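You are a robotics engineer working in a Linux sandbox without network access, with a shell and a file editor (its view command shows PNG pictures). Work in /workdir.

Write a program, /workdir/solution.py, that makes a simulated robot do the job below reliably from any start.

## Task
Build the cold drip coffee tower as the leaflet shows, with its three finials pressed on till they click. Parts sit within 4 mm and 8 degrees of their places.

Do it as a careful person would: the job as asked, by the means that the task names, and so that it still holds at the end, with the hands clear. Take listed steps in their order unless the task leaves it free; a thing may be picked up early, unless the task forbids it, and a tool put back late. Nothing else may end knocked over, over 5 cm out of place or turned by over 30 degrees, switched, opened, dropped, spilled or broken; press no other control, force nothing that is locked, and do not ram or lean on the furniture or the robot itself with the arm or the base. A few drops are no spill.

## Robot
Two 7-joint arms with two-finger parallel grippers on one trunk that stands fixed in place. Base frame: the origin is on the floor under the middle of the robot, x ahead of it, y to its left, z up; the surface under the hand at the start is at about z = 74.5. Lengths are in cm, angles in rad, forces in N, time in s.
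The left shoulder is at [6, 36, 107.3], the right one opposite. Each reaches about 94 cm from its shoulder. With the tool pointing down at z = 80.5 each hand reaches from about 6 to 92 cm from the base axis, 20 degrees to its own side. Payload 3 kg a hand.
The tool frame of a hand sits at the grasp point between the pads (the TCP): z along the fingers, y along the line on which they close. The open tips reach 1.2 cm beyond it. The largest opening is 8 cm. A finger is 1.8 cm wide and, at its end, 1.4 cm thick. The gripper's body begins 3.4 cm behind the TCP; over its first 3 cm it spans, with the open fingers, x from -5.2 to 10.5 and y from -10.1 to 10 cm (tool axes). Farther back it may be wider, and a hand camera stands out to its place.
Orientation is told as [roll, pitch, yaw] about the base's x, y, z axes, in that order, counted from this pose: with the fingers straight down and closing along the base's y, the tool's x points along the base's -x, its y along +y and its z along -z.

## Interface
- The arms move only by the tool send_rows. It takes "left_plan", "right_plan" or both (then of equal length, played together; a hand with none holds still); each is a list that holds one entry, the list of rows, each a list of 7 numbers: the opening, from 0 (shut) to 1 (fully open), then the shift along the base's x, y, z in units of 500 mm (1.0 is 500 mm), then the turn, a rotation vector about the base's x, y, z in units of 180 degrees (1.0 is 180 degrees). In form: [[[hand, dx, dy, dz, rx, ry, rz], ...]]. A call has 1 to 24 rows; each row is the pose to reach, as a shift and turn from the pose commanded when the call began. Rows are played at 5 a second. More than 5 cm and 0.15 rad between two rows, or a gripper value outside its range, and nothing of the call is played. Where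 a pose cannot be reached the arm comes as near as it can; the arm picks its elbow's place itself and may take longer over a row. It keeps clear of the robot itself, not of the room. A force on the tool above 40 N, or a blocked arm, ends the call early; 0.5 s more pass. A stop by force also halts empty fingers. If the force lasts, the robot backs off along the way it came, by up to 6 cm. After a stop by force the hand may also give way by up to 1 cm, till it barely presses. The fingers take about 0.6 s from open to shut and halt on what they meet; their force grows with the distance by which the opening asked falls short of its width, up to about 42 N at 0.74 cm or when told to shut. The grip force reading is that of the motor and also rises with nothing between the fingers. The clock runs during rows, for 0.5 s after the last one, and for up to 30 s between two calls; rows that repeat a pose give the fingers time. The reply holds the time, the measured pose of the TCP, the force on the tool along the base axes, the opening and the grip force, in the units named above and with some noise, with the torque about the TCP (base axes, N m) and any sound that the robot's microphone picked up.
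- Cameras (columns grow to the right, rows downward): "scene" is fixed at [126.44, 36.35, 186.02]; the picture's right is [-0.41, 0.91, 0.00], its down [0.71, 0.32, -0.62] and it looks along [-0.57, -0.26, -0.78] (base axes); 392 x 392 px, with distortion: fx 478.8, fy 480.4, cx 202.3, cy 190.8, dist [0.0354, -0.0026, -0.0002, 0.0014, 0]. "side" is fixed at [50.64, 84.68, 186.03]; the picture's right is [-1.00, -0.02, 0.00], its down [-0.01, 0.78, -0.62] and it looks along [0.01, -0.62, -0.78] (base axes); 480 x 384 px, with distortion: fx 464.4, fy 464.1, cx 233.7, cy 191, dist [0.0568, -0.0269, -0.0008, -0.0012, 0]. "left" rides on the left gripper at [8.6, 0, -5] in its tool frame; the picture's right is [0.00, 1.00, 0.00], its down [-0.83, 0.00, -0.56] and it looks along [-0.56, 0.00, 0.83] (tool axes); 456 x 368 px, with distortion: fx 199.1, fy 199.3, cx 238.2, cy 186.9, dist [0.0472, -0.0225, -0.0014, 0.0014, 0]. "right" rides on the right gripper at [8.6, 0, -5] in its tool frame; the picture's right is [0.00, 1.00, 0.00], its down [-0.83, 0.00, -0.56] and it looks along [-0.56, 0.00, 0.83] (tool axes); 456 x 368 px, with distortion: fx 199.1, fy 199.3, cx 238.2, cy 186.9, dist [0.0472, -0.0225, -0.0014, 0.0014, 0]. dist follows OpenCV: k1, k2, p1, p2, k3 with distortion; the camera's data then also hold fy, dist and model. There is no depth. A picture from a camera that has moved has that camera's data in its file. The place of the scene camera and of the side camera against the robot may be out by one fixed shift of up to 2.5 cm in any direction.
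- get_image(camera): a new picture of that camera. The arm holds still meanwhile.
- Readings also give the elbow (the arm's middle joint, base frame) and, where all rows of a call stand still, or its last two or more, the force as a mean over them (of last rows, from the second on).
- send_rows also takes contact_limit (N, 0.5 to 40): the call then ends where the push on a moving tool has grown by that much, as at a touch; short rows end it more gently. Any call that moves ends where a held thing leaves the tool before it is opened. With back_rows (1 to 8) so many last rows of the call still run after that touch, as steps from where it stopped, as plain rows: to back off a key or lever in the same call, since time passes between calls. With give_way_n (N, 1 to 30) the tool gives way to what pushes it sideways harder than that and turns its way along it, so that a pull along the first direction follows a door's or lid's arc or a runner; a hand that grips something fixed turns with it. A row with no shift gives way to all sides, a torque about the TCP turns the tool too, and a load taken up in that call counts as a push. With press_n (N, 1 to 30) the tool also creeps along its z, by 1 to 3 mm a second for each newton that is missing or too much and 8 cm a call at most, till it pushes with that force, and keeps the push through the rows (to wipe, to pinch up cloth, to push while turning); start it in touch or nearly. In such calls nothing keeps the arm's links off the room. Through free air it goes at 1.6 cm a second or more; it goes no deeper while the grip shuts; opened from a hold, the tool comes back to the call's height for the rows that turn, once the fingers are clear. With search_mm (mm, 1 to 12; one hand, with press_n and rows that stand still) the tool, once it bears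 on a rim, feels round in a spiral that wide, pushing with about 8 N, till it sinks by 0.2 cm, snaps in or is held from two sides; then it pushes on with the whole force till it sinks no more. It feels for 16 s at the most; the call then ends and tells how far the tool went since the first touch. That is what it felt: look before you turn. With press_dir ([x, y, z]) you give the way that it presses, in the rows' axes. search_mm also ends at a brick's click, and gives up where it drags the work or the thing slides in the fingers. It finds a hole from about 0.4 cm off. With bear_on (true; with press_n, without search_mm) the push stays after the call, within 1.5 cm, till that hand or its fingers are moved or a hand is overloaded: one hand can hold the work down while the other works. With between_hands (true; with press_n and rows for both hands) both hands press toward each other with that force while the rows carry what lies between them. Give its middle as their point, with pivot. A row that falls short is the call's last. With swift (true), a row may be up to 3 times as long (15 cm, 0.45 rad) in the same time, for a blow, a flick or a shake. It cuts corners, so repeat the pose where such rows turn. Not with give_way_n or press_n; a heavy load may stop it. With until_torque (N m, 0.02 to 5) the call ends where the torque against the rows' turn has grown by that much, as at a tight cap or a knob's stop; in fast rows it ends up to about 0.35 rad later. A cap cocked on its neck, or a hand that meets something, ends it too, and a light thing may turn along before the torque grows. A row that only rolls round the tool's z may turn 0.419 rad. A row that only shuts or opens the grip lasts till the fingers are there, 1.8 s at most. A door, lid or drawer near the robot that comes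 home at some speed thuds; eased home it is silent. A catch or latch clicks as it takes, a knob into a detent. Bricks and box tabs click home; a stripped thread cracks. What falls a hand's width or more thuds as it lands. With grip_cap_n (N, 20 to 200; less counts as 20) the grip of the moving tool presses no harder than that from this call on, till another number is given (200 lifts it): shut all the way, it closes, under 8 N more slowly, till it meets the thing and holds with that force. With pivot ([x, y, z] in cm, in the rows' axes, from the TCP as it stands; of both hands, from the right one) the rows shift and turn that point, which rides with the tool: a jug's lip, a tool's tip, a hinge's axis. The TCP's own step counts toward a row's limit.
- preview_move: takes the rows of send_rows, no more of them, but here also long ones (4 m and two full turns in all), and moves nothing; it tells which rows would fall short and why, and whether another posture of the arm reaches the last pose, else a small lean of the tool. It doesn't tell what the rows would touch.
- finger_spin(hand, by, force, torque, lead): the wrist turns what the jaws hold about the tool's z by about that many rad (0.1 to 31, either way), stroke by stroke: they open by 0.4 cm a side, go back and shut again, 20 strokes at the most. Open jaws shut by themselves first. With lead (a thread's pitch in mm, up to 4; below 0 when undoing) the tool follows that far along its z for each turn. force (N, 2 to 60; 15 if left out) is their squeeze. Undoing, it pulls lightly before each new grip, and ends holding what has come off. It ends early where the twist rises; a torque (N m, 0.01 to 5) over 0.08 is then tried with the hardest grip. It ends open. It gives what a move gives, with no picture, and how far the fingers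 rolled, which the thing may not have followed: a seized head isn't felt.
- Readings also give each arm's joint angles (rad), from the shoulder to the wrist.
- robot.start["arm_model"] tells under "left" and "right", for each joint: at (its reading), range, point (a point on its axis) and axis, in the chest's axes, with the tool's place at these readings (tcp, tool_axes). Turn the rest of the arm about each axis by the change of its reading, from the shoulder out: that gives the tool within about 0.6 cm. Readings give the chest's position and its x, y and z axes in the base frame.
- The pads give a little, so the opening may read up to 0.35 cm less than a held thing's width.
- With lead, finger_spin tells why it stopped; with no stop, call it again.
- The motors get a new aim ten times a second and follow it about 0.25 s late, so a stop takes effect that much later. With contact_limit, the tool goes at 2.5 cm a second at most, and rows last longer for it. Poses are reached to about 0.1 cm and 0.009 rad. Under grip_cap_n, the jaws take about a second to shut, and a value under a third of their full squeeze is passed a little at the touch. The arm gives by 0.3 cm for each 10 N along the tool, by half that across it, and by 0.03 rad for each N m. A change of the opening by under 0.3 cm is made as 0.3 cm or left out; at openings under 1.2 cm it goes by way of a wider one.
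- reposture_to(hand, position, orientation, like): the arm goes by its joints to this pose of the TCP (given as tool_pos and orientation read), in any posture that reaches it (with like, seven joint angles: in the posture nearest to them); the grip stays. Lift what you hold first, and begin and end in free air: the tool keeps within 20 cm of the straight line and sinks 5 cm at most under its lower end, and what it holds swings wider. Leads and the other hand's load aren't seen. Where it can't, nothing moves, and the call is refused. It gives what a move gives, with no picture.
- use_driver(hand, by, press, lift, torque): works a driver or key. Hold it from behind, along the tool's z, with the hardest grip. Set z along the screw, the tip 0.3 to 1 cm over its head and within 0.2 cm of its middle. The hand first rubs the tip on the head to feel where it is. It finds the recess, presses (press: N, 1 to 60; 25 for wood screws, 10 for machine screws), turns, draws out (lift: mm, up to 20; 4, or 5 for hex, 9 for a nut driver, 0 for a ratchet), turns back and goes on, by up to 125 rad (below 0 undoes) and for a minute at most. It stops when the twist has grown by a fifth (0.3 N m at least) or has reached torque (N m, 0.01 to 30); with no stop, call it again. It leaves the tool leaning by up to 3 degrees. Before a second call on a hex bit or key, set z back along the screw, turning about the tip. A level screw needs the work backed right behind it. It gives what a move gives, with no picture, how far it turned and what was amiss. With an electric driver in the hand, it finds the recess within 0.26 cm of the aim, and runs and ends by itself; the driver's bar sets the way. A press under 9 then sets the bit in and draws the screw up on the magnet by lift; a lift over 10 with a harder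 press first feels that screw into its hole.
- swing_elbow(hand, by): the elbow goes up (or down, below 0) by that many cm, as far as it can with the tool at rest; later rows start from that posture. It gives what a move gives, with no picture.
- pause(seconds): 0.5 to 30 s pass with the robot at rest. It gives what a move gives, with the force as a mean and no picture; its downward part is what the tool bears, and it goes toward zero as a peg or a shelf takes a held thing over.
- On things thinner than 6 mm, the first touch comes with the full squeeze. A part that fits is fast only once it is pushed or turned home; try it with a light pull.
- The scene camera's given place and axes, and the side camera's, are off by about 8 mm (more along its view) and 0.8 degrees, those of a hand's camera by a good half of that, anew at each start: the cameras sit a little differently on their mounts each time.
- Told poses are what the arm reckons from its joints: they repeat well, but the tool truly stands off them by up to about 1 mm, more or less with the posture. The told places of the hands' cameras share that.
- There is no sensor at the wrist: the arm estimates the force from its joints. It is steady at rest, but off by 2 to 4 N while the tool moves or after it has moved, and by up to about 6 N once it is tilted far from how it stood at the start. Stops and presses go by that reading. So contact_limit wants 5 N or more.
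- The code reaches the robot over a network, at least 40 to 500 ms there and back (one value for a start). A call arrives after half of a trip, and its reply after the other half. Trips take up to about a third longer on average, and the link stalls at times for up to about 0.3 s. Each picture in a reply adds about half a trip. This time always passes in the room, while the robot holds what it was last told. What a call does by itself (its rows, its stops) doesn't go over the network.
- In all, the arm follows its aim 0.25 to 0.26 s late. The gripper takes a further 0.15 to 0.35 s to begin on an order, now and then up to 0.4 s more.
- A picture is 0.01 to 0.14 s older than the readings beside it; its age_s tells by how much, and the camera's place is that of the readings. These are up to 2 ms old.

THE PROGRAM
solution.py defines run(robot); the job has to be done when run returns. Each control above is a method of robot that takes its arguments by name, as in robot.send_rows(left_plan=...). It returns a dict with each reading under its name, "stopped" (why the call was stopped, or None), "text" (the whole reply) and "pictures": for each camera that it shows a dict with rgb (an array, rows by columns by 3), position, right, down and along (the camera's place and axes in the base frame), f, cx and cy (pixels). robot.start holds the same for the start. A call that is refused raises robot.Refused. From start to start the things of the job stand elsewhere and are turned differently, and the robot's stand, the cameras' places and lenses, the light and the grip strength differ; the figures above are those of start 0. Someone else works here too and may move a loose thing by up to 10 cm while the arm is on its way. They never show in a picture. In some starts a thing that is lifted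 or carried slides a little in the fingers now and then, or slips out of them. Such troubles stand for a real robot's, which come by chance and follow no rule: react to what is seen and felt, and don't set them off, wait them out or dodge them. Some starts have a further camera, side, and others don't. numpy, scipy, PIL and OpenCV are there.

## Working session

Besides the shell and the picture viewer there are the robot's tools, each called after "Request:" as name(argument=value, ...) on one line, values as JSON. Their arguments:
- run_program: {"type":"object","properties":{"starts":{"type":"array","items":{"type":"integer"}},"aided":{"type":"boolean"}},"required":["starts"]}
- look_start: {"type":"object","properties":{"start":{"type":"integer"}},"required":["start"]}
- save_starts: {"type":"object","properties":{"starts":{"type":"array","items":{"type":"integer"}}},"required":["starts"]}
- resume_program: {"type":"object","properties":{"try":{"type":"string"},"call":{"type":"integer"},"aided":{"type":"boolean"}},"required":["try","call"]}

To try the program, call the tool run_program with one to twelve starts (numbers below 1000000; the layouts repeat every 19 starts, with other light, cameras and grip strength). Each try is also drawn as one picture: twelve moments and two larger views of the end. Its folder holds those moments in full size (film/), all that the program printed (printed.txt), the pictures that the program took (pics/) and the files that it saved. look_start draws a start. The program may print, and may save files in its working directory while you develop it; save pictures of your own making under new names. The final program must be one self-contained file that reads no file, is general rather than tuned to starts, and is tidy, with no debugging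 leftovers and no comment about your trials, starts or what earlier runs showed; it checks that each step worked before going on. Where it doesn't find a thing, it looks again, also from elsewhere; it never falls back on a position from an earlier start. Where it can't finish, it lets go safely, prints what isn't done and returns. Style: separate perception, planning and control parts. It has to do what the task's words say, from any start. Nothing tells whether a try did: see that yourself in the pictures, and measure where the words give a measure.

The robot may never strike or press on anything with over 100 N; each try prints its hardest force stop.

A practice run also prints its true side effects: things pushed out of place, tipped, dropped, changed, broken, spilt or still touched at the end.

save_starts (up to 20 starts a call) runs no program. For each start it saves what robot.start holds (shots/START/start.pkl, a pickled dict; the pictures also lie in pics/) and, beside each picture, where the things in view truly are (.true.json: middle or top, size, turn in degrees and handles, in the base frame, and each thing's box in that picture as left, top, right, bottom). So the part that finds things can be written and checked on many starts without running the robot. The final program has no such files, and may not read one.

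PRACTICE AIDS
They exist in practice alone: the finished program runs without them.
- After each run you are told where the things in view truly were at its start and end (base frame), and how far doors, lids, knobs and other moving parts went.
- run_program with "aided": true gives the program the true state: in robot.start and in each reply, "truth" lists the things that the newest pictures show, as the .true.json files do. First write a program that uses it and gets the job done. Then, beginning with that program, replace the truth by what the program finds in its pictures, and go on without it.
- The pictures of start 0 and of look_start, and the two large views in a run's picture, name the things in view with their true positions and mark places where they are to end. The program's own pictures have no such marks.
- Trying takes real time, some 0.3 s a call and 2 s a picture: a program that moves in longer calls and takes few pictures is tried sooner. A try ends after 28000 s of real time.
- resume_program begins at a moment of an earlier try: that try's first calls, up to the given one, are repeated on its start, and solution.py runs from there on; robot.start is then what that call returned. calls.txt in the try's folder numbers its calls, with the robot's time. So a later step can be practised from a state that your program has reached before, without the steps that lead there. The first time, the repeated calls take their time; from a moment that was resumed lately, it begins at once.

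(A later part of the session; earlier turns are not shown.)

```bash
cd /workdir; cat src/i_clear.py src/j_plan.py
```

```text
# ---- Keeping clear -------------------------------------------------------------------

FAR = 3.0  # gaps wider than this are all the same


def spheres(xs, ys, depths, radius):
    """A block of spheres in the tool's frame: x, y, z and radius. Depths count back from the TCP."""
    return lattice(xs, ys, -np.array(depths), [radius]).reshape(-1, 4)


HAND_BODY = np.concatenate([
    spheres([-1.0, 1.0], np.linspace(-9.3, 9.3, 12), [4.4], 1.35),  # palm
    spheres([-1.1, 1.1], np.linspace(-8.3, 8.3, 6), [7.8], 2.6),
    spheres([0.0], [-8.5, 8.5], [11.0], 3.6),  # cable
    spheres([-3.9], [-2.4, 0, 2.4], [5.4, 7.0], 1.8),  # box opposite the camera
    spheres([9.0], [-0.9, 0.9], [6.5], 2.5),  # camera
    spheres([5.5], [0.0], [8.2], 2.0),
    spheres([0.0], [0.0], [12.5, 15.5], 5.0),  # flange
    spheres([0.0], [-5.5, 5.5], [13.0], 4.3),
    spheres([0.0], [0.0], [20.7], 6.5),
])


# The forearm bulges to one side of the wrist: how far back, how far aside, radius.
FOREARM = np.array([(0, 0, 7), (0, 7.5, 7), (8, 6.5, 7), (16, 3, 7.5), (25, 0, 7.5)])


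def finger_spheres(gap):
    return np.concatenate([block for side in (-1, 1) for block in (
        spheres([-0.7, 0, 0.7], side * (gap / 2 + np.array([0.2, 1.25])), [-1.0, -0.3, 0.4], 0.3),
        spheres([0.0], side * (gap / 2 + np.array([0.95, 1.3])), [1.3], 0.95),
        spheres([0.0], side * (gap / 2 + np.array([0.95, 1.8])), [2.6], 0.95))])


def hand_spheres(gap, load=None):
    """The hand at an opening, and the part in it."""
    blocks = [HAND_BODY, finger_spheres(gap)]
    if load:
        blocks.append(np.pad(load.skin(90), ((0, 0), (0, 1))))
    return np.concatenate(blocks)


def gaps_to(points, radii, things, table_z):
    """For each set of spheres, its gap to the table and to each thing."""
    points, radii = points.astype(np.float32), np.asarray(radii, np.float32)
    low, high = (points - radii[:, None]).min(1), (points + radii[:, None]).max(1)
    gaps = np.full((len(points), 1 + len(things)), FAR)
    gaps[:, 0] = low[:, 2] - table_z
    for k, thing in enumerate(things, 1):
        near = np.linalg.norm(np.clip(thing.centre, low, high) - thing.centre, axis=1) < thing.reach + FAR
        if near.any():
            gaps[near, k] = (thing.distance(points[near]) - radii).min(1)
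    return np.minimum(gaps, FAR)


def hand_gaps(tools, hand, things, table_z):
    return gaps_to(to_world(tools, hand[:, :3]), hand[:, 3], things, table_z)


def arm_gaps(chain, joints, things, table_z):
    """How far the forearm stays from all things, from the robot's trunk and from its other shoulder."""
    points, axes, _ = chain.forward(joints)
    forearm = points[:, 4:5] + chain.mirror * (FOREARM[:, :1] * axes[:, 4:5] - FOREARM[:, 1:2] * axes[:, 5:6])
    forearm = np.concatenate([forearm, points[:, 3:4]], 1)
    trunk = np.hypot(np.maximum(points[:, 4, 0] - 8, 0), np.maximum(np.abs(points[:, 4, 1]) - 12, 0)) - 10
    shoulder = np.linalg.norm(forearm - chain.shoulder * [1, -1, 1], axis=-1).min(1) - 25.5
    return np.min([gaps_to(forearm, np.r_[FOREARM[:, 2], 8], things, table_z).min(1), trunk, shoulder], 0)


def posture_costs(chain, tools, things, table_z):
    """How awkward it is for an arm to reach each pose; infinite where it can't."""
    if not len(tools):
        return np.zeros(0)
    joints, able = chain.reach(tools)
    gaps = arm_gaps(chain, joints, things, table_z)
    across = np.maximum(0, -np.sign(chain.shoulder[1]) * tools[:, 1, 3])
    costs = 1.5 * chain.strain(joints) + 2 * np.exp(-gaps) + 0.06 * across + 0.03 * (joints[:, 6] - EASY_POSTURE[6]) ** 2
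    return np.where(able & (gaps > 0) & (across < 22), costs, np.inf)


# ---- Paths ---------------------------------------------------------------------------

RISES = (0, 4, 9, 15, 22, 31)
CEILING = 134.0


def path_shapes(start, end, ways, home):
    """Corners for paths that go out one way, across and in another way, straight or bent towards the arm's home."""
    for up, down in itertools.product(RISES, RISES):
        first, last = start + up * ways[0], end + down * ways[1]
        slope = abs(first[2] - last[2])
        if max(first[2], last[2]) < max(CEILING, start[2] + 1, end[2] + 1) and (slope < 7 or 0 in (up, down) or up == 4):
            yield [first, last]
            if np.linalg.norm((first - last)[:2]) > 15:
                middle = 0.35 * (first + last) + 0.3 * home
                yield [first, np.r_[middle[:2], max(first[2], last[2])], last]


def ways_out(start, end):
    """How a path may leave its ends: straight up, or else back along a leaning tool."""
    return itertools.product(*[[UP] + [unit(0.1 * UP - pose[:3, 2])] * int(pose[2, 2] > -0.99) for pose in (start, end)])


def routes(chain, joints, start, end, ways, hand, things, table_z, then=None):
    """Paths that keep the hand and the arm clear and from which the arm can go on, the best first."""
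    home = chain.shoulder * [0, 0.7, 1] + 45 * EX
    twist = twist_between(start, end)
    shapes = [(corners, laps) for corners in path_shapes(start[:3, 3], end[:3, 3], ways, home)
              for laps in ((0, -np.sign(twist)) if abs(twist) > 0.5 else (0,))]
    rough = np.array([path_through(start, end, corners, laps, 20) for corners, laps in shapes])
    onward = path_through(end, end if then is None else then, count=2)
    tracks, able = chain.follow(np.concatenate([rough, np.broadcast_to(onward, (len(rough), 2, 4, 4))], 1), joints)
    leeway = min(0.0, arm_gaps(chain, joints[None], things, table_z)[0] - 0.5)
    able &= arm_gaps(chain, tracks.reshape(-1, 7), things, table_z).reshape(len(rough), -1).min(1) > leeway
    strains = chain.strain(tracks)
    paths = {k: path_through(start, end, *shapes[k]) for k in np.flatnonzero(able)}
    queue = sorted((len(path) + 5 * strains[k].max() + 10 * strains[k, -1], k, False) for k, path in paths.items())
    at_ends = hand_gaps(np.array([start, end]), hand, things, table_z)
    while queue:
        cost, k, rated = heapq.heappop(queue)
        if rated:
            yield paths[k]
            continue
        dense = path_through(start, end, *shapes[k], 2 * len(paths[k]))
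        gaps = hand_gaps(dense, hand, things, table_z)
        away = [np.linalg.norm(dense[:, :3, 3] - pose[:3, 3], axis=1)[:, None] for pose in (start, end)]
        wanted = np.minimum(FAR, np.minimum(at_ends[0] + 0.25 * away[0], at_ends[1] + 0.25 * away[1]))
        if (gaps > np.minimum(wanted - 0.4, 0.4)).all():
            heapq.heappush(queue, (cost + 4 * (np.maximum(wanted - gaps, 0).max(1) ** 2).sum(), k, True))


# ---- Places to look from ---------------------------------------------------------------

def viewpoints(chain, axes, targets, hand, load, bench, count, earlier=()):
    """Tool poses with these axes from which the camera sees the targets well and from different sides,
    and what they are worth together."""
    camera, centre = axes @ CAMERA_IN_TOOL[:3, :3], targets.mean(0)
    rays = unit(lattice(np.linspace(-0.6, 0.6, 5), [-0.6, -0.35, -0.1, 0.12], [1.0]).reshape(-1, 3)) @ camera.T
    eyes = (centre - np.multiply.outer([12.0, 15, 18, 22, 26, 31, 37], rays)).reshape(-1, 3)
    tools = make_pose(eyes - axes @ CAMERA_IN_TOOL[:3, 3], axes)
    free = hand_gaps(tools, hand, bench.obstacles(), bench.height).min(1) > 2
    eyes, tools = eyes[free], tools[free]
    costs = posture_costs(chain, tools, bench.obstacles(), bench.height)
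    values = np.zeros(len(eyes))
    for k in np.flatnonzero(costs < 6):
        local = (targets - eyes[k]) @ camera
        across, down = local[:, :2].T / np.maximum(local[:, 2], 0.1)
        screens = bench.things() + ([Part(load.kind, tools[k] @ load.pose)] if load else [])
        shown = (np.abs(across) < 1.05) & (down > -0.86) & (down < 0.27) & ~hidden(targets, eyes[k], screens)
        values[k] = shown.mean() ** 1.5 / np.linalg.norm(eyes[k] - centre) / (1 + 0.2 * costs[k])
    chosen, used, worth = [], list(earlier), 0.0
    while len(chosen) < count and values.any():
        parallax = [angle_between(unit(eyes - centre), unit(eye - centre)) for eye in used]
        gains = values * np.min([np.full(len(eyes), 0.75)] + parallax, 0)
        best = np.argmax(gains)
        chosen.append(tools[best])
        used.append(eyes[best])
        values[best], worth = 0, worth + gains[best]
    return chosen, worth


# ---- Grips and moves -----------------------------------------------------------------

LIFT = 4.0  # how far a part is raised straight up from where it was
DECK_SPAN = 5.8  # from the hole in a deck's middle to its rim


def open_gap(kind):
    """The opening with which the hand comes to a part and leaves it."""
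    return 7.2 if kind is DECK else min(8.0, kind.grips[0][1] + 2.0)


def lift_of(kind):
    """A finial may lie under a deck's rim, so it is raised just a little and then drawn out."""
    return 0.8 if kind is FINIAL else LIFT


def grip_width(kind):
    return DECK_SPAN if kind is DECK else kind.grips[0][1]


@functools.lru_cache(maxsize=None)
def grips_of(kind):
    """The ways to hold a part, as poses of the tool in the part's frame, and their costs."""
    if kind is DECK:
        grips = [make_pose(4.85 * heading(np.pi / 3) + height * UP, tool_axes(np.pi / 3 + quarter))
                 for height in (0.65, 1.35) for quarter in (-np.pi / 2, np.pi / 2)]
        return np.array(grips), np.array([0, 0, 1, 1.0])
    grips, costs = [], []
    slants = [*range(-165, 181, 15), *[-52, -22, 22, 52] * (kind is FINIAL)]
    for (rank, (height, width)), slant, back in itertools.product(enumerate(kind.grips), slants, (0, 0.45, 0.7)):
        axes = tool_axes(0, np.radians(slant))
        grip = make_pose(height * UP - back * axes[:, 2], axes)
        hand = np.concatenate([HAND_BODY, finger_spheres(width + 0.3), finger_spheres(open_gap(kind))])
        skin = to_local(grip, kind.skin)
        on_palm = (np.abs(skin[:, 0]) < 2.2) & (skin[:, 2] < -3.15)
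        if (kind.distance(to_world(grip, hand[:, :3])) - hand[:, 3]).min() > -0.12 and not on_palm.any():
            grips.append(grip)
            costs.append(0.3 * rank + 0.8 * back + 0.3 * (slant != 0))
    return np.array(grips), np.array(costs)


def spins_of(kind, pose):
    """The poses in which a part takes up the same space as in this one."""
    if kind.keyed:
        return pose @ spun(np.arange(3) * 2 * np.pi / 3)
    level = np.arctan2(pose[2, 1], pose[2, 0]) if abs(pose[2, 2]) < 0.999 else -np.arctan2(pose[1, 0], pose[0, 0])
    return pose @ spun(level + np.arange(24) * np.pi / 12)


def rate_grips(kind, grips, pose, things, table_z, chains, slack=0.3):
    """The tool's pose for each grip and spin of a part, and its cost for each arm.

    The hand's model is generous; at a price it may reach into things by the slack.
    """
    tools = spins_of(kind, pose) @ grips[:, None]
    flat, hand = tools.reshape(-1, 4, 4), hand_spheres(open_gap(kind))
    lean = angle_between(flat[:, :3, 2], -UP)
    chosen = np.flatnonzero(lean < 1.65)
    chosen = chosen[hand_gaps(flat[chosen], hand, [], table_z)[:, 0] > -slack]
    gaps = FAR
    for shift in (0 * UP, lift_of(kind) * UP, -LIFT * flat[:, :3, 2]):
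        gaps = np.minimum(gaps, hand_gaps(shifted(flat, shift)[chosen], hand, things, table_z))
        chosen, gaps = chosen[gaps.min(1) > -slack], gaps[gaps.min(1) > -slack]
    cramp = 1.5 * np.exp(-gaps / 0.4) + 0.5 * np.exp(-gaps) + 30 * np.maximum(-gaps, 0)
    plain = 0.8 * lean[chosen] + 0.6 * lean[chosen] ** 2 + cramp.sum(1)
    costs = np.full((len(chains), len(flat)), np.inf)
    for row, chain in zip(costs, chains):
        row[chosen] = plain + posture_costs(chain, flat[chosen], things, table_z)
    return tools, costs.reshape(len(chains), *tools.shape[:2])


def retreat_of(kind, grip):
    """How far the hand has to draw back from a grip till the fingertips are well clear of the part."""
    return 3.2 - min(to_local(grip, kind.skin)[:, 2].min(), 0)


def drawn_back(tool, distance):
    return shifted(tool, -distance * tool[:3, 2])


@dataclass
class Move:
    """One pick and place."""
    cost: float = np.inf
    arm: int = 0
    take: np.ndarray = None  # the tool's pose at the pick
    goal: np.ndarray = None  # the part's pose at the end
    seat: Seat = None  # None where the part is only put by
    as_ball: bool = False  # a finial taken like an upright one, however it lies


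def cheapest(*moves):
    return min(moves, key=lambda move: move.cost)


def upright(part):
    return Part(part.kind, pose_from(part.kind, part.centre, UP))


class Planner:
    """Finds the moves that bring a part into the tower, among the things that stand round it."""

    FAIR_COST = 9.0

    def __init__(self, part, seats, tower, bench, chains, arm_costs, failed, later=None):
        """Moves like the failed ones cost more. Later is what will stand there when the part goes in."""
        self.part, self.tower, self.bench, self.chains = part, tower, bench, chains
        self.arm_costs, self.failed = np.asarray(arm_costs), failed
        self.things = bench.obstacles(part)
        self.later = later or self.things
        self.grips, self.grip_costs = grips_of(part.kind)
        self.tools, self.takes = self.rate_takes(part.pose)
        self.puts = {seat: self.rate_puts(tower.goal(seat)) for seat in seats}

    def rate(self, pose, things):
        return rate_grips(self.part.kind, self.grips, pose, things, self.bench.height, self.chains)

    def rate_takes(self, pose):
        tools, costs = self.rate(pose, self.things)
        costs += self.grip_costs[:, None] + self.arm_costs[:, None, None]
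        for move in self.failed:
            unlike = 3 - (tools[..., :3, :3] * move.take[:3, :3]).sum((-1, -2))
            costs[move.arm] += 0.7 + 2 * np.exp(-unlike / 0.4)
        return tools, costs

    def rate_puts(self, goal):
        """The cost of each grip at a seat, which the camera sees badly from below."""
        tools, costs = self.rate(goal, self.later)
        return (costs + 2 * np.maximum(-tools[..., 2, 0] - 0.3, 0)).min(2)

    def move_to(self, goal, puts, seat=None):
        """The cheapest way to a goal, given what each grip costs there."""
        totals = self.takes + puts[..., None]
        arm, grip, spin = np.unravel_index(np.argmin(totals), totals.shape)
        return Move(totals[arm, grip, spin], arm, self.tools[grip, spin], goal, seat)

    def direct(self):
        moves = [self.move_to(self.tower.goal(seat), puts, seat) for seat, puts in self.puts.items()]
        return cheapest(Move(), *moves)

    def onward_cost(self, pose):
        """What it will cost to bring the part into the tower from a pose."""
        takes = self.rate(pose, self.later)[1].min(2) + self.grip_costs
        return min([(takes + puts).min() for puts in self.puts.values()], default=0)

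    def free_spots(self, count):
        """Bare places within easy reach, with room for the hand, not far from the part."""
        bare = self.bench.bare[self.tower.distance(self.bench.bare) > 20]
        room = np.full(len(bare), 14.0)
        for thing in self.bench.stands + self.bench.things(self.part):
            room = np.minimum(room, np.min([thing.distance(bare + UP * height) + spare
                                            for height, spare in ((1, 4), (6, 0), (12, 0))], 0))
        stretch = np.abs(np.hypot(bare[:, 0] - 6, np.abs(bare[:, 1]) - 36) - 47)
        values = room - 0.25 * np.maximum(stretch - 10, 0) - 0.07 * np.linalg.norm(bare - self.part.centre, axis=1)
        values[room < self.part.reach + 5] = -np.inf
        for _ in range(count):
            if len(bare) and np.isfinite(values.max()):
                spot = bare[np.argmax(values)]
                values[np.linalg.norm(bare - spot, axis=1) < 14] = -np.inf
                yield spot

    def rest_poses(self, spot):
        """How the part may be let go at a spot: the pose, the pose it will settle in, and a cost."""
        kind, headings = self.part.kind, heading(np.arange(8) * np.pi / 4)
        choices = [] if kind in (GROUNDS_GLASS, FLASK) else [(UP, UP, 0)]
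        if kind in (GROUNDS_GLASS, FLASK, FINIAL, SHORT_POST, LONG_POST):
            choices += [(level, level, 1) for level in headings]
        if kind is FINIAL:
            choices += [(unit(level - dip * UP), level, 2 + dip) for dip in (0.3, 1.2) for level in headings]
            choices += [(unit(UP + 0.3 * level), UP, 1.5) for level in headings]
        for axis, settled, cost in choices:
            yield *[pose_from(kind, spot + kind.rest_height(a) * UP, a) for a in (axis, settled)], cost

    def by_way_of_a_rest(self):
        """The move to a place from which the part goes in more easily; the cost includes going on from there."""
        best = Move()
        for spot in self.free_spots(4 * np.isfinite(self.takes).any()):
            for pose, settled, cost in self.rest_poses(spot):
                move = self.move_to(pose, self.rate(pose, self.things)[1].min(2))
                if move.cost + cost < best.cost:
                    move.cost += cost + min(self.onward_cost(settled), 30)
                    best = cheapest(best, move)
                if best.cost < 1.3 * self.FAIR_COST:
                    return best
            if best.cost < 2 * self.FAIR_COST:
                break
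        return best

    def as_ball(self):
        """A finial is round enough to be brought into the open by any grip, best along or across its axis."""
        shifts = np.r_[[0 * UP], 0.4 * heading(np.arange(12) * np.pi / 6)]
        room = gaps_to(self.part.centre + shifts[:, None], [0], self.things, self.bench.height)[:, 1:].min(1)
        tools, takes = self.rate_takes(shifted(upright(self.part).pose, shifts[np.argmax(np.minimum(room, 1.5))]))
        askew = np.sin(2 * angle_between(tools[..., :3, 1], self.part.axis)) ** 2
        shallow = (tools[..., :3, 3] - self.part.centre)[..., 2] > 0.85
        takes, moves = takes + 2 * askew + 3 * shallow, [Move()]
        for spot in self.free_spots(3):
            goal = make_pose(spot)
            totals = takes + self.rate(goal, self.things)[1].min(2)[..., None] + self.FAIR_COST + 2
            arm, grip, spin = np.unravel_index(np.argmin(totals), totals.shape)
            moves.append(Move(totals[arm, grip, spin], arm, tools[grip, spin], goal, as_ball=True))
        return cheapest(*moves)

    def aside(self):
        """The best move that only puts the part by."""
        move = self.by_way_of_a_rest()
        cramped = self.part.kind is FINIAL and self.takes.min() > 4
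        return cheapest(move, self.as_ball()) if cramped else move

    def best(self):
        move = self.direct()
        return move if move.cost < self.FAIR_COST else cheapest(move, self.aside())


def placements(load, goal, tool, chain, things, table_z):
    """The tool poses that bring a held part to a goal, the best first."""
    tools, costs = rate_grips(load.kind, inverse(load.pose)[None], goal, things, table_z, [chain], 0.5)
    tools, costs = tools[0], costs[0, 0] + 0.1 * np.abs(twist_between(tool, tools[0]))
    return [tools[k] for k in np.argsort(costs) if np.isfinite(costs[k])]


def aligned(load, goal, tool):
    """The tool pose nearest to the given one that puts the held part at the goal."""
    axes = swing((tool @ load.pose)[:3, 2], goal[:3, 2]) @ (tool @ load.pose)[:3, :3]
    if load.kind.keyed:
        axes = max(spins_of(load.kind, goal)[:, :3, :3], key=lambda other: np.trace(other.T @ axes))
    return make_pose(goal[:3, 3], axes) @ inverse(load.pose)
```

```bash
cd /workdir; cat src/k_arm.py; sed -n 1,290p src/l_build.py
```

```text
# ======================================================================================
# Control
# ======================================================================================

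class Mishap(Exception):
    """Something went otherwise than planned; the step may be tried again."""


class Arm:
    """One arm with its gripper and its camera."""

    WIDEST, EMPTY = 8.0, 0.45

    def __init__(self, robot, side):
        self.robot, self.side, self.sign = robot, side, 1 if side == "left" else -1
        chest = make_pose(robot.start["chest position"], np.transpose(robot.start["chest axes"]))
        self.chain = Chain(robot.start["arm_model"][side], chest)
        self.mount = np.eye(4)  # how the camera sits against its told place
        self.offset = np.zeros(3)  # from the tool's reading to its place as the camera's data give it
        self.opening, self.snaps = 1.0, 0
        self.load = None  # the part in the hand, with its pose in the tool's frame
        self.trail = []  # the paths by which it came
        self.load_views = []  # the newest pictures since the part was taken
        self.read(robot.start)

    def read(self, reply):
        axes = Rotation.from_euler("xyz", reply[f"{self.side}_orientation"]).as_matrix() @ TOOL_DOWN
        self.pose = make_pose(reply[f"{self.side}_tool_pos"] + self.offset, axes)
        self.joints = np.array(reply[f"{self.side}_joint angles"])
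        self.gap = reply[f"{self.side}_finger_gap"]
        self.snaps += any(line.startswith("heard") and ("snap" in line or "click" in line)
                          for line in reply["text"].splitlines())
        return reply["stopped"]

    def held(self):
        return Part(self.load.kind, self.pose @ self.load.pose)

    def rows(self, path, origin):
        """The rows for a path; their turns run on smoothly past half a turn."""
        turns = rotvec(path[:, :3, :3] @ origin[:3, :3].T)
        for k in range(1, len(turns)):
            same = turns[k] + 2 * np.pi * np.outer([0, -1, 1], unit(turns[k]))
            turns[k] = same[np.argmin(np.linalg.norm(same - turns[k - 1], axis=1))]
        return np.c_[np.full(len(path), self.opening), (path[:, :3, 3] - origin[:3, 3]) / 50, turns / np.pi]

    def send(self, rows, **options):
        """Plays rows and tells why they were stopped, if they were."""
        stopped = self.read(self.robot.send_rows(**{f"{self.side}_plan": [np.asarray(rows).tolist()]}, **options))
        if self.load and (self.gap < self.EMPTY or "left the tool" in (stopped or "")):
            raise Mishap(f"the {self.load.kind.name} slipped out of the {self.side} hand")
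        return stopped

    def stand(self, count=1, **options):
        return self.send([[self.opening, 0, 0, 0, 0, 0, 0]] * count, **options)

    def play(self, path, **options):
        origin = self.pose
        while len(path):
            rows = self.rows(path[:23], origin)
            steps = np.pi * np.linalg.norm(np.diff(rows[:, 4:], axis=0), axis=1)
            count = 1 + int(np.argmax(np.r_[(steps > 0.148) | (np.linalg.norm(rows[1:, 4:], axis=1) > 0.97), True]))
            stopped = self.send(np.r_[rows[:count], rows[count - 1:count]], **options)
            if stopped:
                return stopped
            origin, path = path[count - 1], path[count:]
        return None

    def go(self, pose, stride=4.0, **options):
        """Goes straight to a pose, by the stride in each row."""
        return self.play(path_through(self.pose, pose, stride=stride), **options)

    def is_at(self, pose, within=0.5):
        return (np.linalg.norm(self.pose[:3, 3] - pose[:3, 3]) < within
                and np.linalg.norm(rotvec(self.pose[:3, :3] @ pose[:3, :3].T)) < within / 10)

    def can_follow(self, path):
        few = path[np.unique(np.linspace(0, len(path) - 1, 24).round().astype(int))]
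        try:
            reply = self.robot.preview_move(**{f"{self.side}_plan": [self.rows(few, self.pose).tolist()]})
        except self.robot.Refused:
            return False
        return "fall short" not in reply["text"]

    def set_gap(self, gap):
        if self.opening != gap / self.WIDEST:
            self.opening = gap / self.WIDEST
            self.stand()

    def raise_elbow(self):
        """The elbow sags as the hand turns to and fro; this brings it back up while the tool stays."""
        easy, able = self.chain.solve(self.chain.forward(self.joints[None])[2], self.joints[None], 10, ease=0.4)
        high, now = self.chain.forward(np.r_[easy, [self.joints]])[0][:, 3, 2]
        if able[0] and high > now + 1.5:
            self.read(self.robot.swing_elbow(hand=self.side, by=float(high - now)))

    def is_contorted(self, by=1.3):
        """Whether the joints are far from the easy posture for the tool's pose."""
        return np.abs(self.joints - self.chain.reach(self.pose[None])[0][0]).max() > by

    def reposture(self, pose):
        """Goes to a pose by the joints, into an easy posture."""
        orientation = Rotation.from_matrix(pose[:3, :3] @ TOOL_DOWN).as_euler("xyz")
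        like = self.chain.reach(pose[None])[0][0]
        self.read(self.robot.reposture_to(hand=self.side, position=pose[:3, 3].tolist(),
                                          orientation=orientation.tolist(), like=like.tolist()))

    def look(self):
        picture = self.robot.get_image(camera=self.side)["pictures"][self.side]
        view = View(picture, self.mount, self.gap, self.load)
        self.offset = self.offset + view.tool[:3, 3] - self.pose[:3, 3]
        self.pose = view.tool
        self.load_views = self.load_views[-2:] + [view] if self.load else []
        return view


NOMINAL_TABLE = 74.5
TOUCH = 6.0  # the push at which a feeling move ends
STRAY = 10.0  # how far someone else may move a thing
SURVEY_HEIGHT = 33.5
SURVEY_POSES = [(58, 10, 0, 10), (36, 10, 0, 5), (36, 42, 0, 5), (58, 45, 0, 10), (62, 55, -80, 0), (70, 32, -150, 0),
                (45, 50, -70, 10), (45, 8, 60, 5), (66, 12, 50, 15)]  # x, y, yaw and pitch of the left hand


class Builder:
    """Takes the leaflet's steps one by one, and keeps track of where everything is."""

    def __init__(self, robot):
        self.robot = robot
        self.arms = [Arm(robot, "left"), Arm(robot, "right")]
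        self.bench, self.tower, self.active = Bench(NOMINAL_TABLE), None, None
        self.missing = []  # parts that have gone, where they were last
        self.reachable = {}  # parts that the tower won't keep the hands from, and where they were then
        self.failures = 0  # in a row
        self.tried = []  # the moves that were begun meanwhile

    # ---- Getting about ---------------------------------------------------------------

    def travel(self, arm, end, then=None):
        """Goes to a pose by a clear path, such that the arm can go on straight to another."""
        arm.raise_elbow()
        hand = hand_spheres(arm.gap, arm.load)
        paths = (path for ways in ways_out(arm.pose, end) for path in routes(
            arm.chain, arm.joints, arm.pose, end, ways, hand, self.bench.obstacles(), self.bench.height, then))
        for path in itertools.islice(paths, 4):
            if arm.can_follow(path if then is None else np.r_[path, [then]]):
                arm.trail.append(np.r_[[arm.pose], path])
                stopped = arm.play(path)
                if stopped or not arm.is_at(end):
                    raise Mishap(f"the {arm.side} arm was held up: {stopped}")
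                return True
        return False

    def rise(self, arm, height):
        """Takes the whole hand above a height, straight up or drawn back first."""
        hand = hand_spheres(arm.gap, arm.load)
        lack = -hand_gaps(arm.pose[None], hand, [], height)[0, 0]
        return lack < 0.5 or any(self.travel(arm, shifted(drawn_back(arm.pose, back), lack * UP)) for back in (0, 4, 9))

    @contextlib.contextmanager
    def wary_of(self, arm, *hazes):
        """Lifts the hand above spaces in which something may be, and keeps the hands out of them meanwhile."""
        hand = hand_spheres(arm.gap, arm.load)
        gaps = hand_gaps(arm.pose[None], hand, hazes, self.bench.height)[0, 1:]
        if gaps.min() < 0:
            self.rise(arm, max(space.pose[2, 3] for space, gap in zip(hazes, gaps) if gap < 0) + 1)
        self.bench.hazes = list(hazes)
        try:
            yield
        finally:
            self.bench.hazes = []

    def retrace(self, arm):
        """Goes back along the last path, if that is still clear."""
        path = arm.trail.pop() if arm.trail else None
        if path is None or not arm.is_at(path[-1], 1.0):
            return False
        gaps = hand_gaps(path, hand_spheres(arm.gap, arm.load), self.bench.obstacles(), self.bench.height)
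        return bool((gaps >= np.minimum(gaps[-1], 0.3)).all()) and not arm.play(path[::-1])

    def park(self, arm):
        pose = make_pose([33, 57 * arm.sign, self.bench.height + 37.5], TOOL_DOWN)
        while not arm.is_at(pose) and not self.travel(arm, pose):
            if not self.retrace(arm):
                if not self.rise(arm, self.bench.height + 44):
                    raise Mishap(f"the {arm.side} arm finds no way back")
                arm.reposture(shifted(pose, 10 * UP))
                arm.go(pose)
                break
        if arm.is_contorted(0.6):
            arm.reposture(pose)

    def use(self, arm):
        """Only one arm works at a time; the other waits at its side."""
        if self.active is not arm:
            self.park(self.arms[arm is self.arms[0]])
            self.active = arm
        return arm

    def arm_for(self, point):
        return self.use(self.active if self.active and abs(point[1]) < 8 else self.arms[int(point[1] < 0)])

    # ---- Looking ---------------------------------------------------------------------

    def look_at(self, arm, targets, count, choices=(), earlier=(), others=True):
        """Pictures of some points from several sides. The choices are the tool's axes to prefer."""
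        hand, views = hand_spheres(arm.gap, arm.load), []
        yaws = np.array([0, 1.2, -1.2, 2.2, -2.2]) + RANDOM.uniform(-0.4, 0.4) * bool(self.failures)
        choices = [*choices, *[tool_axes(yaw) for yaw in yaws if not arm.load]]

        def plan(axes):
            eyes = [view.eye for view in [*earlier, *views]]
            return viewpoints(arm.chain, axes, targets, hand, arm.load, self.bench, count - len(views), eyes)

        worths = [plan(axes)[1] * (1.4 if k == 0 else 1) for k, axes in enumerate(choices)] if others else [0]
        for k in np.argsort(worths)[::-1]:
            views += [arm.look() for tool in plan(choices[k])[0][::-1] if self.travel(arm, tool)]
            if len(views) == count:
                break
        return views

    def look_round(self, arm, centre):
        """Pictures of the table round a place."""
        around = lattice(*[np.linspace(-13, 13, 5)] * 2, [0]).reshape(-1, 3)
        return self.look_at(arm, np.r_[centre[:2], self.bench.height + 3] + around, 4, [arm.pose[:3, :3]] * bool(arm.load))

    def sweep(self, arm, shift=0 * UP):
        """Pictures of the arm's half of the table from above."""
        views = []
        for x, y, yaw, pitch in SURVEY_POSES:
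            pose = make_pose([x, y * arm.sign, self.bench.height + SURVEY_HEIGHT] + shift,
                             tool_axes(np.radians(yaw) * arm.sign, np.radians(pitch)))
            poses = shifted(pose, np.outer([0, 6, 12], UP))
            clear = hand_gaps(poses, hand_spheres(arm.WIDEST), self.bench.obstacles(), self.bench.height).min(1) > 2.5
            if clear.any() and self.travel(self.use(arm), poses[clear][0]):
                arm.set_gap(arm.WIDEST)
                views.append(arm.look())
        return views

    def survey(self):
        """Finds how the cameras sit, and what is on the table."""
        for arm in self.arms:
            arm.go(shifted(arm.pose, max(0, NOMINAL_TABLE + SURVEY_HEIGHT - arm.pose[2, 3]) * UP))
        views, heights = [], []
        for arm in self.arms:
            own = self.sweep(arm)
            arm.mount, height = calibrate(own, NOMINAL_TABLE)
            views += own
            heights.append(height)
        self.bench = survey_bench(views, float(np.mean(heights)))

    def known(self, kind):
        return [part for part in self.bench.parts if part.kind is kind]

    def loose(self, kind=None):
        fixed = self.tower.parts() if self.tower else []
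        return [part for part in self.bench.parts if kind in (None, part.kind) and part not in fixed]

    def lacking(self):
        return {kind: count - len(self.known(kind)) for kind, count in CONTENTS.items() if len(self.known(kind)) < count}

    def lose(self, part):
        if part in self.bench.parts:
            self.bench.parts.remove(part)
        self.missing.append(part)

    def note_gone(self, views, *but):
        """Takes note of the loose parts that these views no longer show."""
        gone = [part for part in self.loose() if part not in but and is_gone(part, views, self.bench)]
        for part in gone:
            self.lose(part)
        return gone

    def search_near(self, part):
        """Looks round the place where a part was last."""
        views = self.look_round(self.arm_for(part.centre), part.centre)
        self.note_gone(views)
        low, high = part.centre[:2] - part.reach - 18, part.centre[:2] + part.reach + 18
        self.bench.parts += find_parts(self.lacking(), views, self.bench, self.bench.things(), low, high)

    def search_table(self):
        """Looks over the whole table for the parts that are lacking, from other places than before."""
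        shift = np.r_[RANDOM.uniform(-5, 5, 2), 0]
        views = [view for arm in self.arms for view in self.sweep(arm, shift)]
        self.note_gone(views)
        low, high = self.bench.outline.min(0), self.bench.outline.max(0)
        self.bench.parts += find_parts(self.lacking(), views, self.bench, self.bench.things(), low, high)
        if self.tower and self.lacking():
            self.search_tower(views)
        self.missing = []

    def search_tower(self, views):
        """Looks for parts that have fallen onto the tower."""
        middle, height = self.tower.foot.part.centre, self.tower.top() + 10 - self.bench.height
        arm = self.arm_for(middle)
        views = views + self.look_at(arm, np.concatenate([part.skin() for part in self.tower.parts()]), 3)
        self.bench.parts += find_parts(self.lacking(), views, self.bench, self.bench.things(),
                                       middle[:2] - 13, middle[:2] + 13, height, keen=True)

    def catch_up(self):
        """Looks for the parts that have gone, before a hand comes near the table again."""
        while self.missing:
            with self.wary_of(self.active, *[haze(part.centre, 18, self.bench.height + 15) for part in self.missing]):
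                part = self.missing[0]
                self.search_near(part)
                self.missing = [other for other in self.missing[1:] if other.kind in self.lacking()]
                if part.kind in self.lacking():
                    self.search_table()

    def inspect(self, arm, part, choices=()):
        """Takes close pictures of a part, and corrects its pose."""
        with self.wary_of(arm, haze(part.centre, part.kind.radius + STRAY, part.skin(200)[:, 2].max() - 1)):
            views = self.look_at(arm, part.skin(), 2 if part.kind in (SHORT_POST, LONG_POST, DECK) else 3, choices)
        if len(views) < 2:
            raise Mishap(f"the {arm.side} hand gets no view of the {part.kind.name}")
        found = find_again(part, views, self.bench)
        if found is None:
            self.lose(part)
            raise Mishap(f"the {part.kind.name} is not where it was")
        part.pose, part.score = found.pose, found.score
        if self.note_gone(views, part):
            raise Mishap(f"the {self.missing[0].kind.name} has been moved")
        return views

    def confirm(self, part, views):
        """Checks that the newest view shows the part where the others did, and refines its pose."""
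        things = self.bench.things(part)
        motion, share = fit_parts([part], views[-1:], things, spring([0.3, 0.3, 0.02], 0.01))
        drift = np.linalg.norm(to_world(motion, part.centre[None])[0] - part.centre)
        if drift > 0.4 or share < 0.25 or is_gone(part, views[-1:], self.bench):
            raise Mishap(f"the {part.kind.name} has shifted")
        motion, _ = fit_parts([part], views, things, spring(0.2, 0.05), FINE)
        part.pose = levelled(Part(part.kind, motion @ part.pose), views, things).pose

    def follow_tower(self, arm, guides, views):
        """Corrects the tower's place from the views. If they don't show it there, finds it anew and says so."""
        if fit_tower(self.tower, guides, views, self.bench):
            return True
        foot = self.tower.foot.part
        with self.wary_of(arm, haze(foot.centre, BASE.radius + STRAY, self.tower.top())):
            views = self.look_round(arm, foot.centre)
        if not (views and find_tower(self.tower, views, self.bench)):
            raise Mishap("the tower is not where it was")
        return False

    # ---- Picking and placing ---------------------------------------------------------

    def planner(self, part, seats, later=None, change=0.3, bench=None):
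        """The change is the cost of taking the other arm."""
        chains, costs = zip(*[(arm.chain, 0 if arm is self.active else change) for arm in self.arms])
        return Planner(part, seats, self.tower, bench or self.bench, chains, costs, self.tried, later)

    def approach(self, arm, part, move, views):
        """Brings the open hand in front of a part, and adds a picture from there to the views.
        Tells whether the part is turned as the move supposes."""
        retreat = retreat_of(part.kind, inverse(part.pose) @ move.take)
        arm.set_gap(min(open_gap(part.kind), arm.opening * arm.WIDEST))
        if not self.travel(arm, drawn_back(move.take, retreat), move.take):
            raise Mishap(f"the {arm.side} arm finds no way to the {part.kind.name}")
        arm.set_gap(open_gap(part.kind))
        views.append(arm.look())
        before = Part(part.kind, part.pose)
        self.confirm(part, views)
        if part.kind is not FINIAL:
            move.take = part.pose @ inverse(before.pose) @ move.take
            return True
        part.pose = (find_again(part, views, self.bench) or part).pose
        move.take = shifted(move.take, part.centre - before.centre)
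        return move.as_ball or angle_between(part.axis, before.axis) < 0.35

    def pick(self, arm, part, move, views):
        kind, front = part.kind, drawn_back(move.take, retreat_of(part.kind, inverse(part.pose) @ move.take))
        try:
            if not arm.is_at(front, 0.15):
                arm.go(front)
            arm.go(move.take, 0.45, contact_limit=TOUCH + 1)
            if not arm.is_at(move.take, 0.3):
                raise Mishap(f"the fingers met something at the {kind.name}")
            views.append(arm.look())
            self.confirm(part, views)
            arm.set_gap(0)
            if abs(arm.gap - grip_width(kind) + 0.1) > 0.45 + 0.3 * move.as_ball:
                raise Mishap(f"the fingers closed to {arm.gap} cm on the {kind.name}")
        except Mishap:
            arm.set_gap(open_gap(kind))
            arm.go(front, 1.5)
            raise
        arm.load = squared_up(Part(kind, inverse(views[-1].tool) @ (upright(part) if move.as_ball else part).pose))
        self.bench.parts.remove(part)
        arm.go(shifted(arm.pose, lift_of(kind) * UP), 1.0)
        if kind is FINIAL:
            arm.go(drawn_back(arm.pose, LIFT), 1.0)

    def carry(self, arm, goal, above, targets=None):
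        """Brings the load over its goal, with pictures of the targets on the way. Gives the pictures."""
        views = []
        for tool in placements(arm.load, goal, arm.pose, arm.chain, self.bench.obstacles(), self.bench.height)[:8]:
            if targets is not None and len(views) < 2:
                views += self.look_at(arm, targets, 2, [tool[:3, :3]], views, others=False)
            if self.travel(arm, shifted(tool, above * UP), tool):
                views.append(arm.look())
                arm.load = fit_load(arm.load, arm.load_views, self.bench.things())
                return views
        raise Mishap(f"the {arm.side} arm finds no way to carry the {arm.load.kind.name}")

    def poise(self, arm, goal, above):
```

```bash
cd /workdir; sed -n 290,560p src/l_build.py
```

```text
    def poise(self, arm, goal, above):
        """Brings the load to just above its goal. Gives a picture from there."""
        if arm.go(shifted(aligned(arm.load, goal, arm.pose), above * UP), 0.5, contact_limit=2 * TOUCH):
            arm.go(shifted(arm.pose, 2 * UP), 1.0)
            raise Mishap(f"the {arm.load.kind.name} met something on its way down")
        view = arm.look()
        arm.load = fit_load(arm.load, arm.load_views, self.bench.things())
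        return view

    def lower(self, arm, goal, above):
        """Lets the poised load down on its goal till it bears. Gives how far above the goal it has stopped."""
        target = aligned(arm.load, goal, arm.pose)
        if not arm.is_at(shifted(target, above * UP), 0.03):
            arm.go(shifted(target, above * UP))
        return self.sink(arm, target)

    def sink(self, arm, target):
        arm.go(shifted(arm.pose, (target[2, 3] - 0.6 - arm.pose[2, 3]) * UP), 0.22, contact_limit=TOUCH)
        return arm.pose[2, 3] - target[2, 3]

    def insert(self, arm, seat):
        """Sets the load into its seat, and feels for the way in if it bears on a rim."""
        for _ in range(3):
            views = self.carry(arm, self.tower.goal(seat), seat.entry + 2.5, guide_points(self.tower, seat))
            if not self.follow_tower(arm, seat.supports, views):
                continue
            views.append(self.poise(arm, self.tower.goal(seat), seat.entry + 0.7))
            if not self.follow_tower(arm, seat.supports, views):
                continue
            left = self.lower(arm, self.tower.goal(seat), seat.entry + 0.7)
            for _ in range(2):
                if left > 0.3:
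                    target = shifted(arm.pose, -left * UP)
                    arm.stand(5, press_n=9, search_mm=4, press_dir=[0, 0, -1])
                    arm.go(shifted(arm.pose, 0.3 * UP))
                    left = self.sink(arm, target)
            if abs(left) <= 0.35:
                return
            arm.go(shifted(arm.pose, (seat.entry + 2.5 - left) * UP), 1.0)
        raise Mishap(f"the {seat.kind.name} does not go in")

    def release(self, arm):
        """Opens the hand and draws it back. Gives the part where it was let go."""
        part, retreat = arm.held(), retreat_of(arm.load.kind, inverse(arm.load.pose))
        arm.load = None
        arm.set_gap(open_gap(part.kind))
        self.bench.parts.append(part)
        arm.go(drawn_back(arm.pose, retreat), 1.0)
        return part

    def check_seat(self, arm, part, seat):
        """Makes sure from pictures that a part that was let go sits in its seat."""
        views = [arm.look()]
        views += self.look_at(arm, part.skin(), 1, [arm.pose[:3, :3]], views)
        goal, things = self.tower.goal(seat), self.bench.things(part)
        start = Part(part.kind, shifted(part.pose, (goal[2, 3] - part.pose[2, 3]) * UP))
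        motion, share = fit_parts([start], views, things, spring([0.2, 0.2, 0.1], 0.03))
        part.pose, part.score = motion @ start.pose, share
        if share < 0.25 or not self.tower.admit(part, seat):
            raise Mishap(f"the {part.kind.name} does not sit in its place")

    def put_by(self, arm, goal):
        """Sets the load down on the table."""
        self.carry(arm, goal, LIFT)
        self.poise(arm, goal, 1.2)
        self.lower(arm, goal, 1.2)
        return self.release(arm)

    def shift(self, part, seats, later=None):
        """Makes one move with a part: into a seat, or by. With what will stand there later, only by."""
        rough = self.planner(part, seats, later).direct()
        if np.isfinite(rough.cost):
            arm, choices = self.use(self.arms[rough.arm]), [swing(rough.take[:3, 2], -UP) @ rough.take[:3, :3]]
        else:
            arm, choices = self.arm_for(part.centre), []
        views, change = self.inspect(arm, part, choices), 0.3
        if any(self.tower.admit(part, seat) for seat in seats):
            return
        for _ in range(4):
            planner = self.planner(part, seats, later, change)
            move = planner.aside() if later else planner.best()
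            if not np.isfinite(move.cost):
                raise Mishap(f"no grip was found for the {part.kind.name}")
            if self.arms[move.arm] is not arm:
                arm, change = self.use(self.arms[move.arm]), 10.0
                views = self.inspect(arm, part)
                continue
            self.tried.append(move)
            if self.approach(arm, part, move, views):
                break
            self.tried.pop()
        else:
            raise Mishap(f"it is not plain how the {part.kind.name} lies")
        self.pick(arm, part, move, views)
        if move.seat:
            snaps = arm.snaps
            self.insert(arm, move.seat)
            move.seat.pressed = arm.snaps > snaps
            self.check_seat(arm, self.release(arm), move.seat)
        else:
            self.put_by(arm, move.goal)

    def blocker_of(self, part):
        """A loose part that can be put by, where such parts are what keeps the hands from this one."""
        near = [other for other in self.loose() if other is not part and other.distance(part.skin()).min() < 12]
        cleared = replace(self.bench, parts=[other for other in self.bench.parts if other not in near])
        if np.isfinite(self.planner(part, []).takes).any() or not np.isfinite(self.planner(part, [], bench=cleared).takes).any():
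            return None
        near.sort(key=lambda other: other.distance(part.skin()).min())
        return next((other for other in near if np.isfinite(self.planner(other, []).aside().cost)), None)

    def hover(self, top, gap, yaws):
        """Brings a hand with the fingers down to just above a point, at one of these yaws. Gives the arm."""
        tools = make_pose(top, turn(np.outer(yaws, UP)) @ TOOL_DOWN)
        for arm in sorted(self.arms, key=lambda arm: arm is not self.active):
            self.use(arm).set_gap(gap)
            costs = posture_costs(arm.chain, tools, self.bench.obstacles(), self.bench.height)
            costs += 0.2 * np.abs(twist_between(arm.pose, tools))
            if any(self.travel(arm, shifted(tool, 2.5 * UP), tool) for tool in tools[np.argsort(costs)[:4]]):
                return arm
        raise Mishap("the arms find no way to a finial")

    def straighten(self, seat):
        """Pinches a finial from two sides in turn, which sets it upright on its pin."""
        self.follow_tower(self.active, seat.supports, self.look_at(self.active, seat.part.skin(), 2))
        middle = self.tower.goal(seat)[:3, 3] + (FINIAL.grips[0][0] + 0.15) * UP
        for yaw in (0, np.pi / 2):
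            arm = self.hover(middle, open_gap(FINIAL), [yaw, yaw + np.pi])
            if not arm.go(make_pose(middle, arm.pose[:3, :3]), 0.45, contact_limit=TOUCH + 1):
                arm.set_gap(0)
                arm.set_gap(open_gap(FINIAL))
            arm.go(shifted(arm.pose, 4.5 * UP), 1.0)

    def press(self, seat):
        """Presses a finial home with the shut fingertips."""
        if self.failures:
            self.straighten(seat)
        top = self.tower.goal(seat)[:3, 3] + (FINIAL.height + 1.2) * UP
        arm = self.hover(top, 0, np.arange(12) * np.pi / 6)
        snaps = arm.snaps
        arm.look()
        if -0.3 < self.sink(arm, make_pose(top)) < 0.18 + 0.1 * self.failures:
            arm.stand(10, press_n=30)
            for _ in range(6):
                if arm.snaps == snaps and arm.go(shifted(arm.pose, -0.15 * UP), 0.05):
                    break
        arm.go(shifted(arm.pose, 4.5 * UP), 1.0)
        seat.pressed = arm.snaps > snaps
        if not seat.pressed:
            raise Mishap("a finial has not clicked")

    # ---- The job ---------------------------------------------------------------------

    def recover(self):
        """After a mishap, brings the hands into a state from which a step can begin anew."""
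        for arm in [arm for arm in self.arms if arm.load]:
            part, load, arm.load = arm.held(), arm.load, None
            arm.stand(4)
            if arm.gap < arm.EMPTY:
                arm.set_gap(min(grip_width(part.kind), 2.0))
                self.lose(part)
                continue
            arm.load = load
            planner = self.planner(part, [])
            for goal in (pose for spot in planner.free_spots(3) for pose, _, _ in planner.rest_poses(spot)):
                if placements(load, goal, arm.pose, arm.chain, self.bench.obstacles(), self.bench.height):
                    self.put_by(arm, goal)
                    break
            else:
                raise Mishap(f"no place was found to put down the {part.kind.name}")

    def persist(self, done, action, tries):
        """Repeats an action till its aim is reached."""
        for _ in range(tries):
            if done():
                break
            try:
                self.recover()
                self.catch_up()
                if self.failures > 1 or self.active.is_contorted():
                    self.park(self.active)
                action()
                self.failures, self.tried = 0, []
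            except (Mishap, self.robot.Refused) as mishap:
                print(f"Trying again: {mishap}")
                self.failures += 1
        return done()

    def find_base(self):
        if not self.known(BASE):
            return self.search_table()
        base = self.known(BASE)[0]
        self.inspect(self.arm_for(base.centre), base)
        self.tower = Tower(base)

    def crowding(self):
        """The loose parts near the base of which it isn't known whether they can be reached in their turn."""
        return [part for part in self.loose() if self.tower.distance(part.centre) < 22
                and np.linalg.norm(part.centre - self.reachable.get(part, np.inf)) > 1]

    def make_room(self):
        """Moves a part away from the base if the tower would later keep the hands from it."""
        for part in self.crowding()[:1]:
            steps = [step for step in self.tower.steps if not self.finished(step)]
            before = list(itertools.takewhile(lambda step: step[0].kind is not part.kind, steps))
            coming = [Part(seat.kind, self.tower.goal(seat)) for seat in itertools.chain(*before)]
            if coming and len(before) < len(steps):
                if part.kind is FINIAL:
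                    self.inspect(self.arm_for(part.centre), part)
                used = [other for step in before for other in self.loose(step[0].kind)]
                later, seats = self.bench.obstacles(part, *used) + coming, steps[len(before)]
                planner = self.planner(part, seats, later)
                if planner.onward_cost(part.pose) > planner.FAIR_COST + 2 and np.isfinite(planner.aside().cost):
                    self.shift(part, seats, later)
            self.reachable[part] = part.centre

    def advance(self, step):
        """Does the next thing towards finishing a step."""
        kind, free = step[0].kind, [seat for seat in step if not seat.part]
        unpressed = [seat for seat in step if seat.part and kind is FINIAL and not seat.pressed]
        here = self.active.pose[:3, 3]
        parts = sorted(self.loose(kind), key=lambda part: (round(part.axis[2]), np.linalg.norm(part.centre - here)))
        strays = [part for part in self.loose() if self.tower.distance(part.centre) < BASE.radius]
        if strays and self.failures < 4:
            self.shift(strays[0], free if strays[0].kind is kind else [])
        elif unpressed:
            self.press(unpressed[0])
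        elif parts:
            part = parts[self.failures // 2 % len(parts)]
            blocker = self.blocker_of(part) if self.failures else None
            self.shift(*((blocker, []) if blocker else (part, free)))
        else:
            self.search_table()

    @staticmethod
    def finished(step):
        return all(seat.part and (seat.pressed or seat.kind is not FINIAL) for seat in step)

    def build(self):
        self.survey()
        self.persist(lambda: not self.lacking(), self.search_table, 1)
        if not self.persist(lambda: self.tower, self.find_base, 5):
            return
        for step in self.tower.steps:
            self.persist(lambda: not self.crowding(), self.make_room, len(self.crowding()) + 4)
            if not self.persist(lambda: self.finished(step), lambda: self.advance(step), 6 + 4 * len(step)):
                return

    def leave(self):
        """Puts down what is still held, takes the hands away and tells what isn't done."""
        self.missing = []
        self.persist(lambda: not any(arm.load for arm in self.arms), lambda: None, 3)
        for arm in sorted(self.arms, key=lambda arm: arm is not self.active):
            try:
                self.park(arm)
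            except (Mishap, self.robot.Refused) as mishap:
                print(f"The {arm.side} arm stays where it is: {mishap}")
        undone = [step[0].kind.name for step in self.tower.steps if not self.finished(step)] if self.tower else ["all"]
        print(f"Not done: {', '.join(undone)}." if undone else "The tower is built.")


def run(robot):
    builder = Builder(robot)
    try:
        builder.build()
    except (Mishap, robot.Refused) as mishap:
        print(f"Giving up: {mishap}")
    builder.leave()
```

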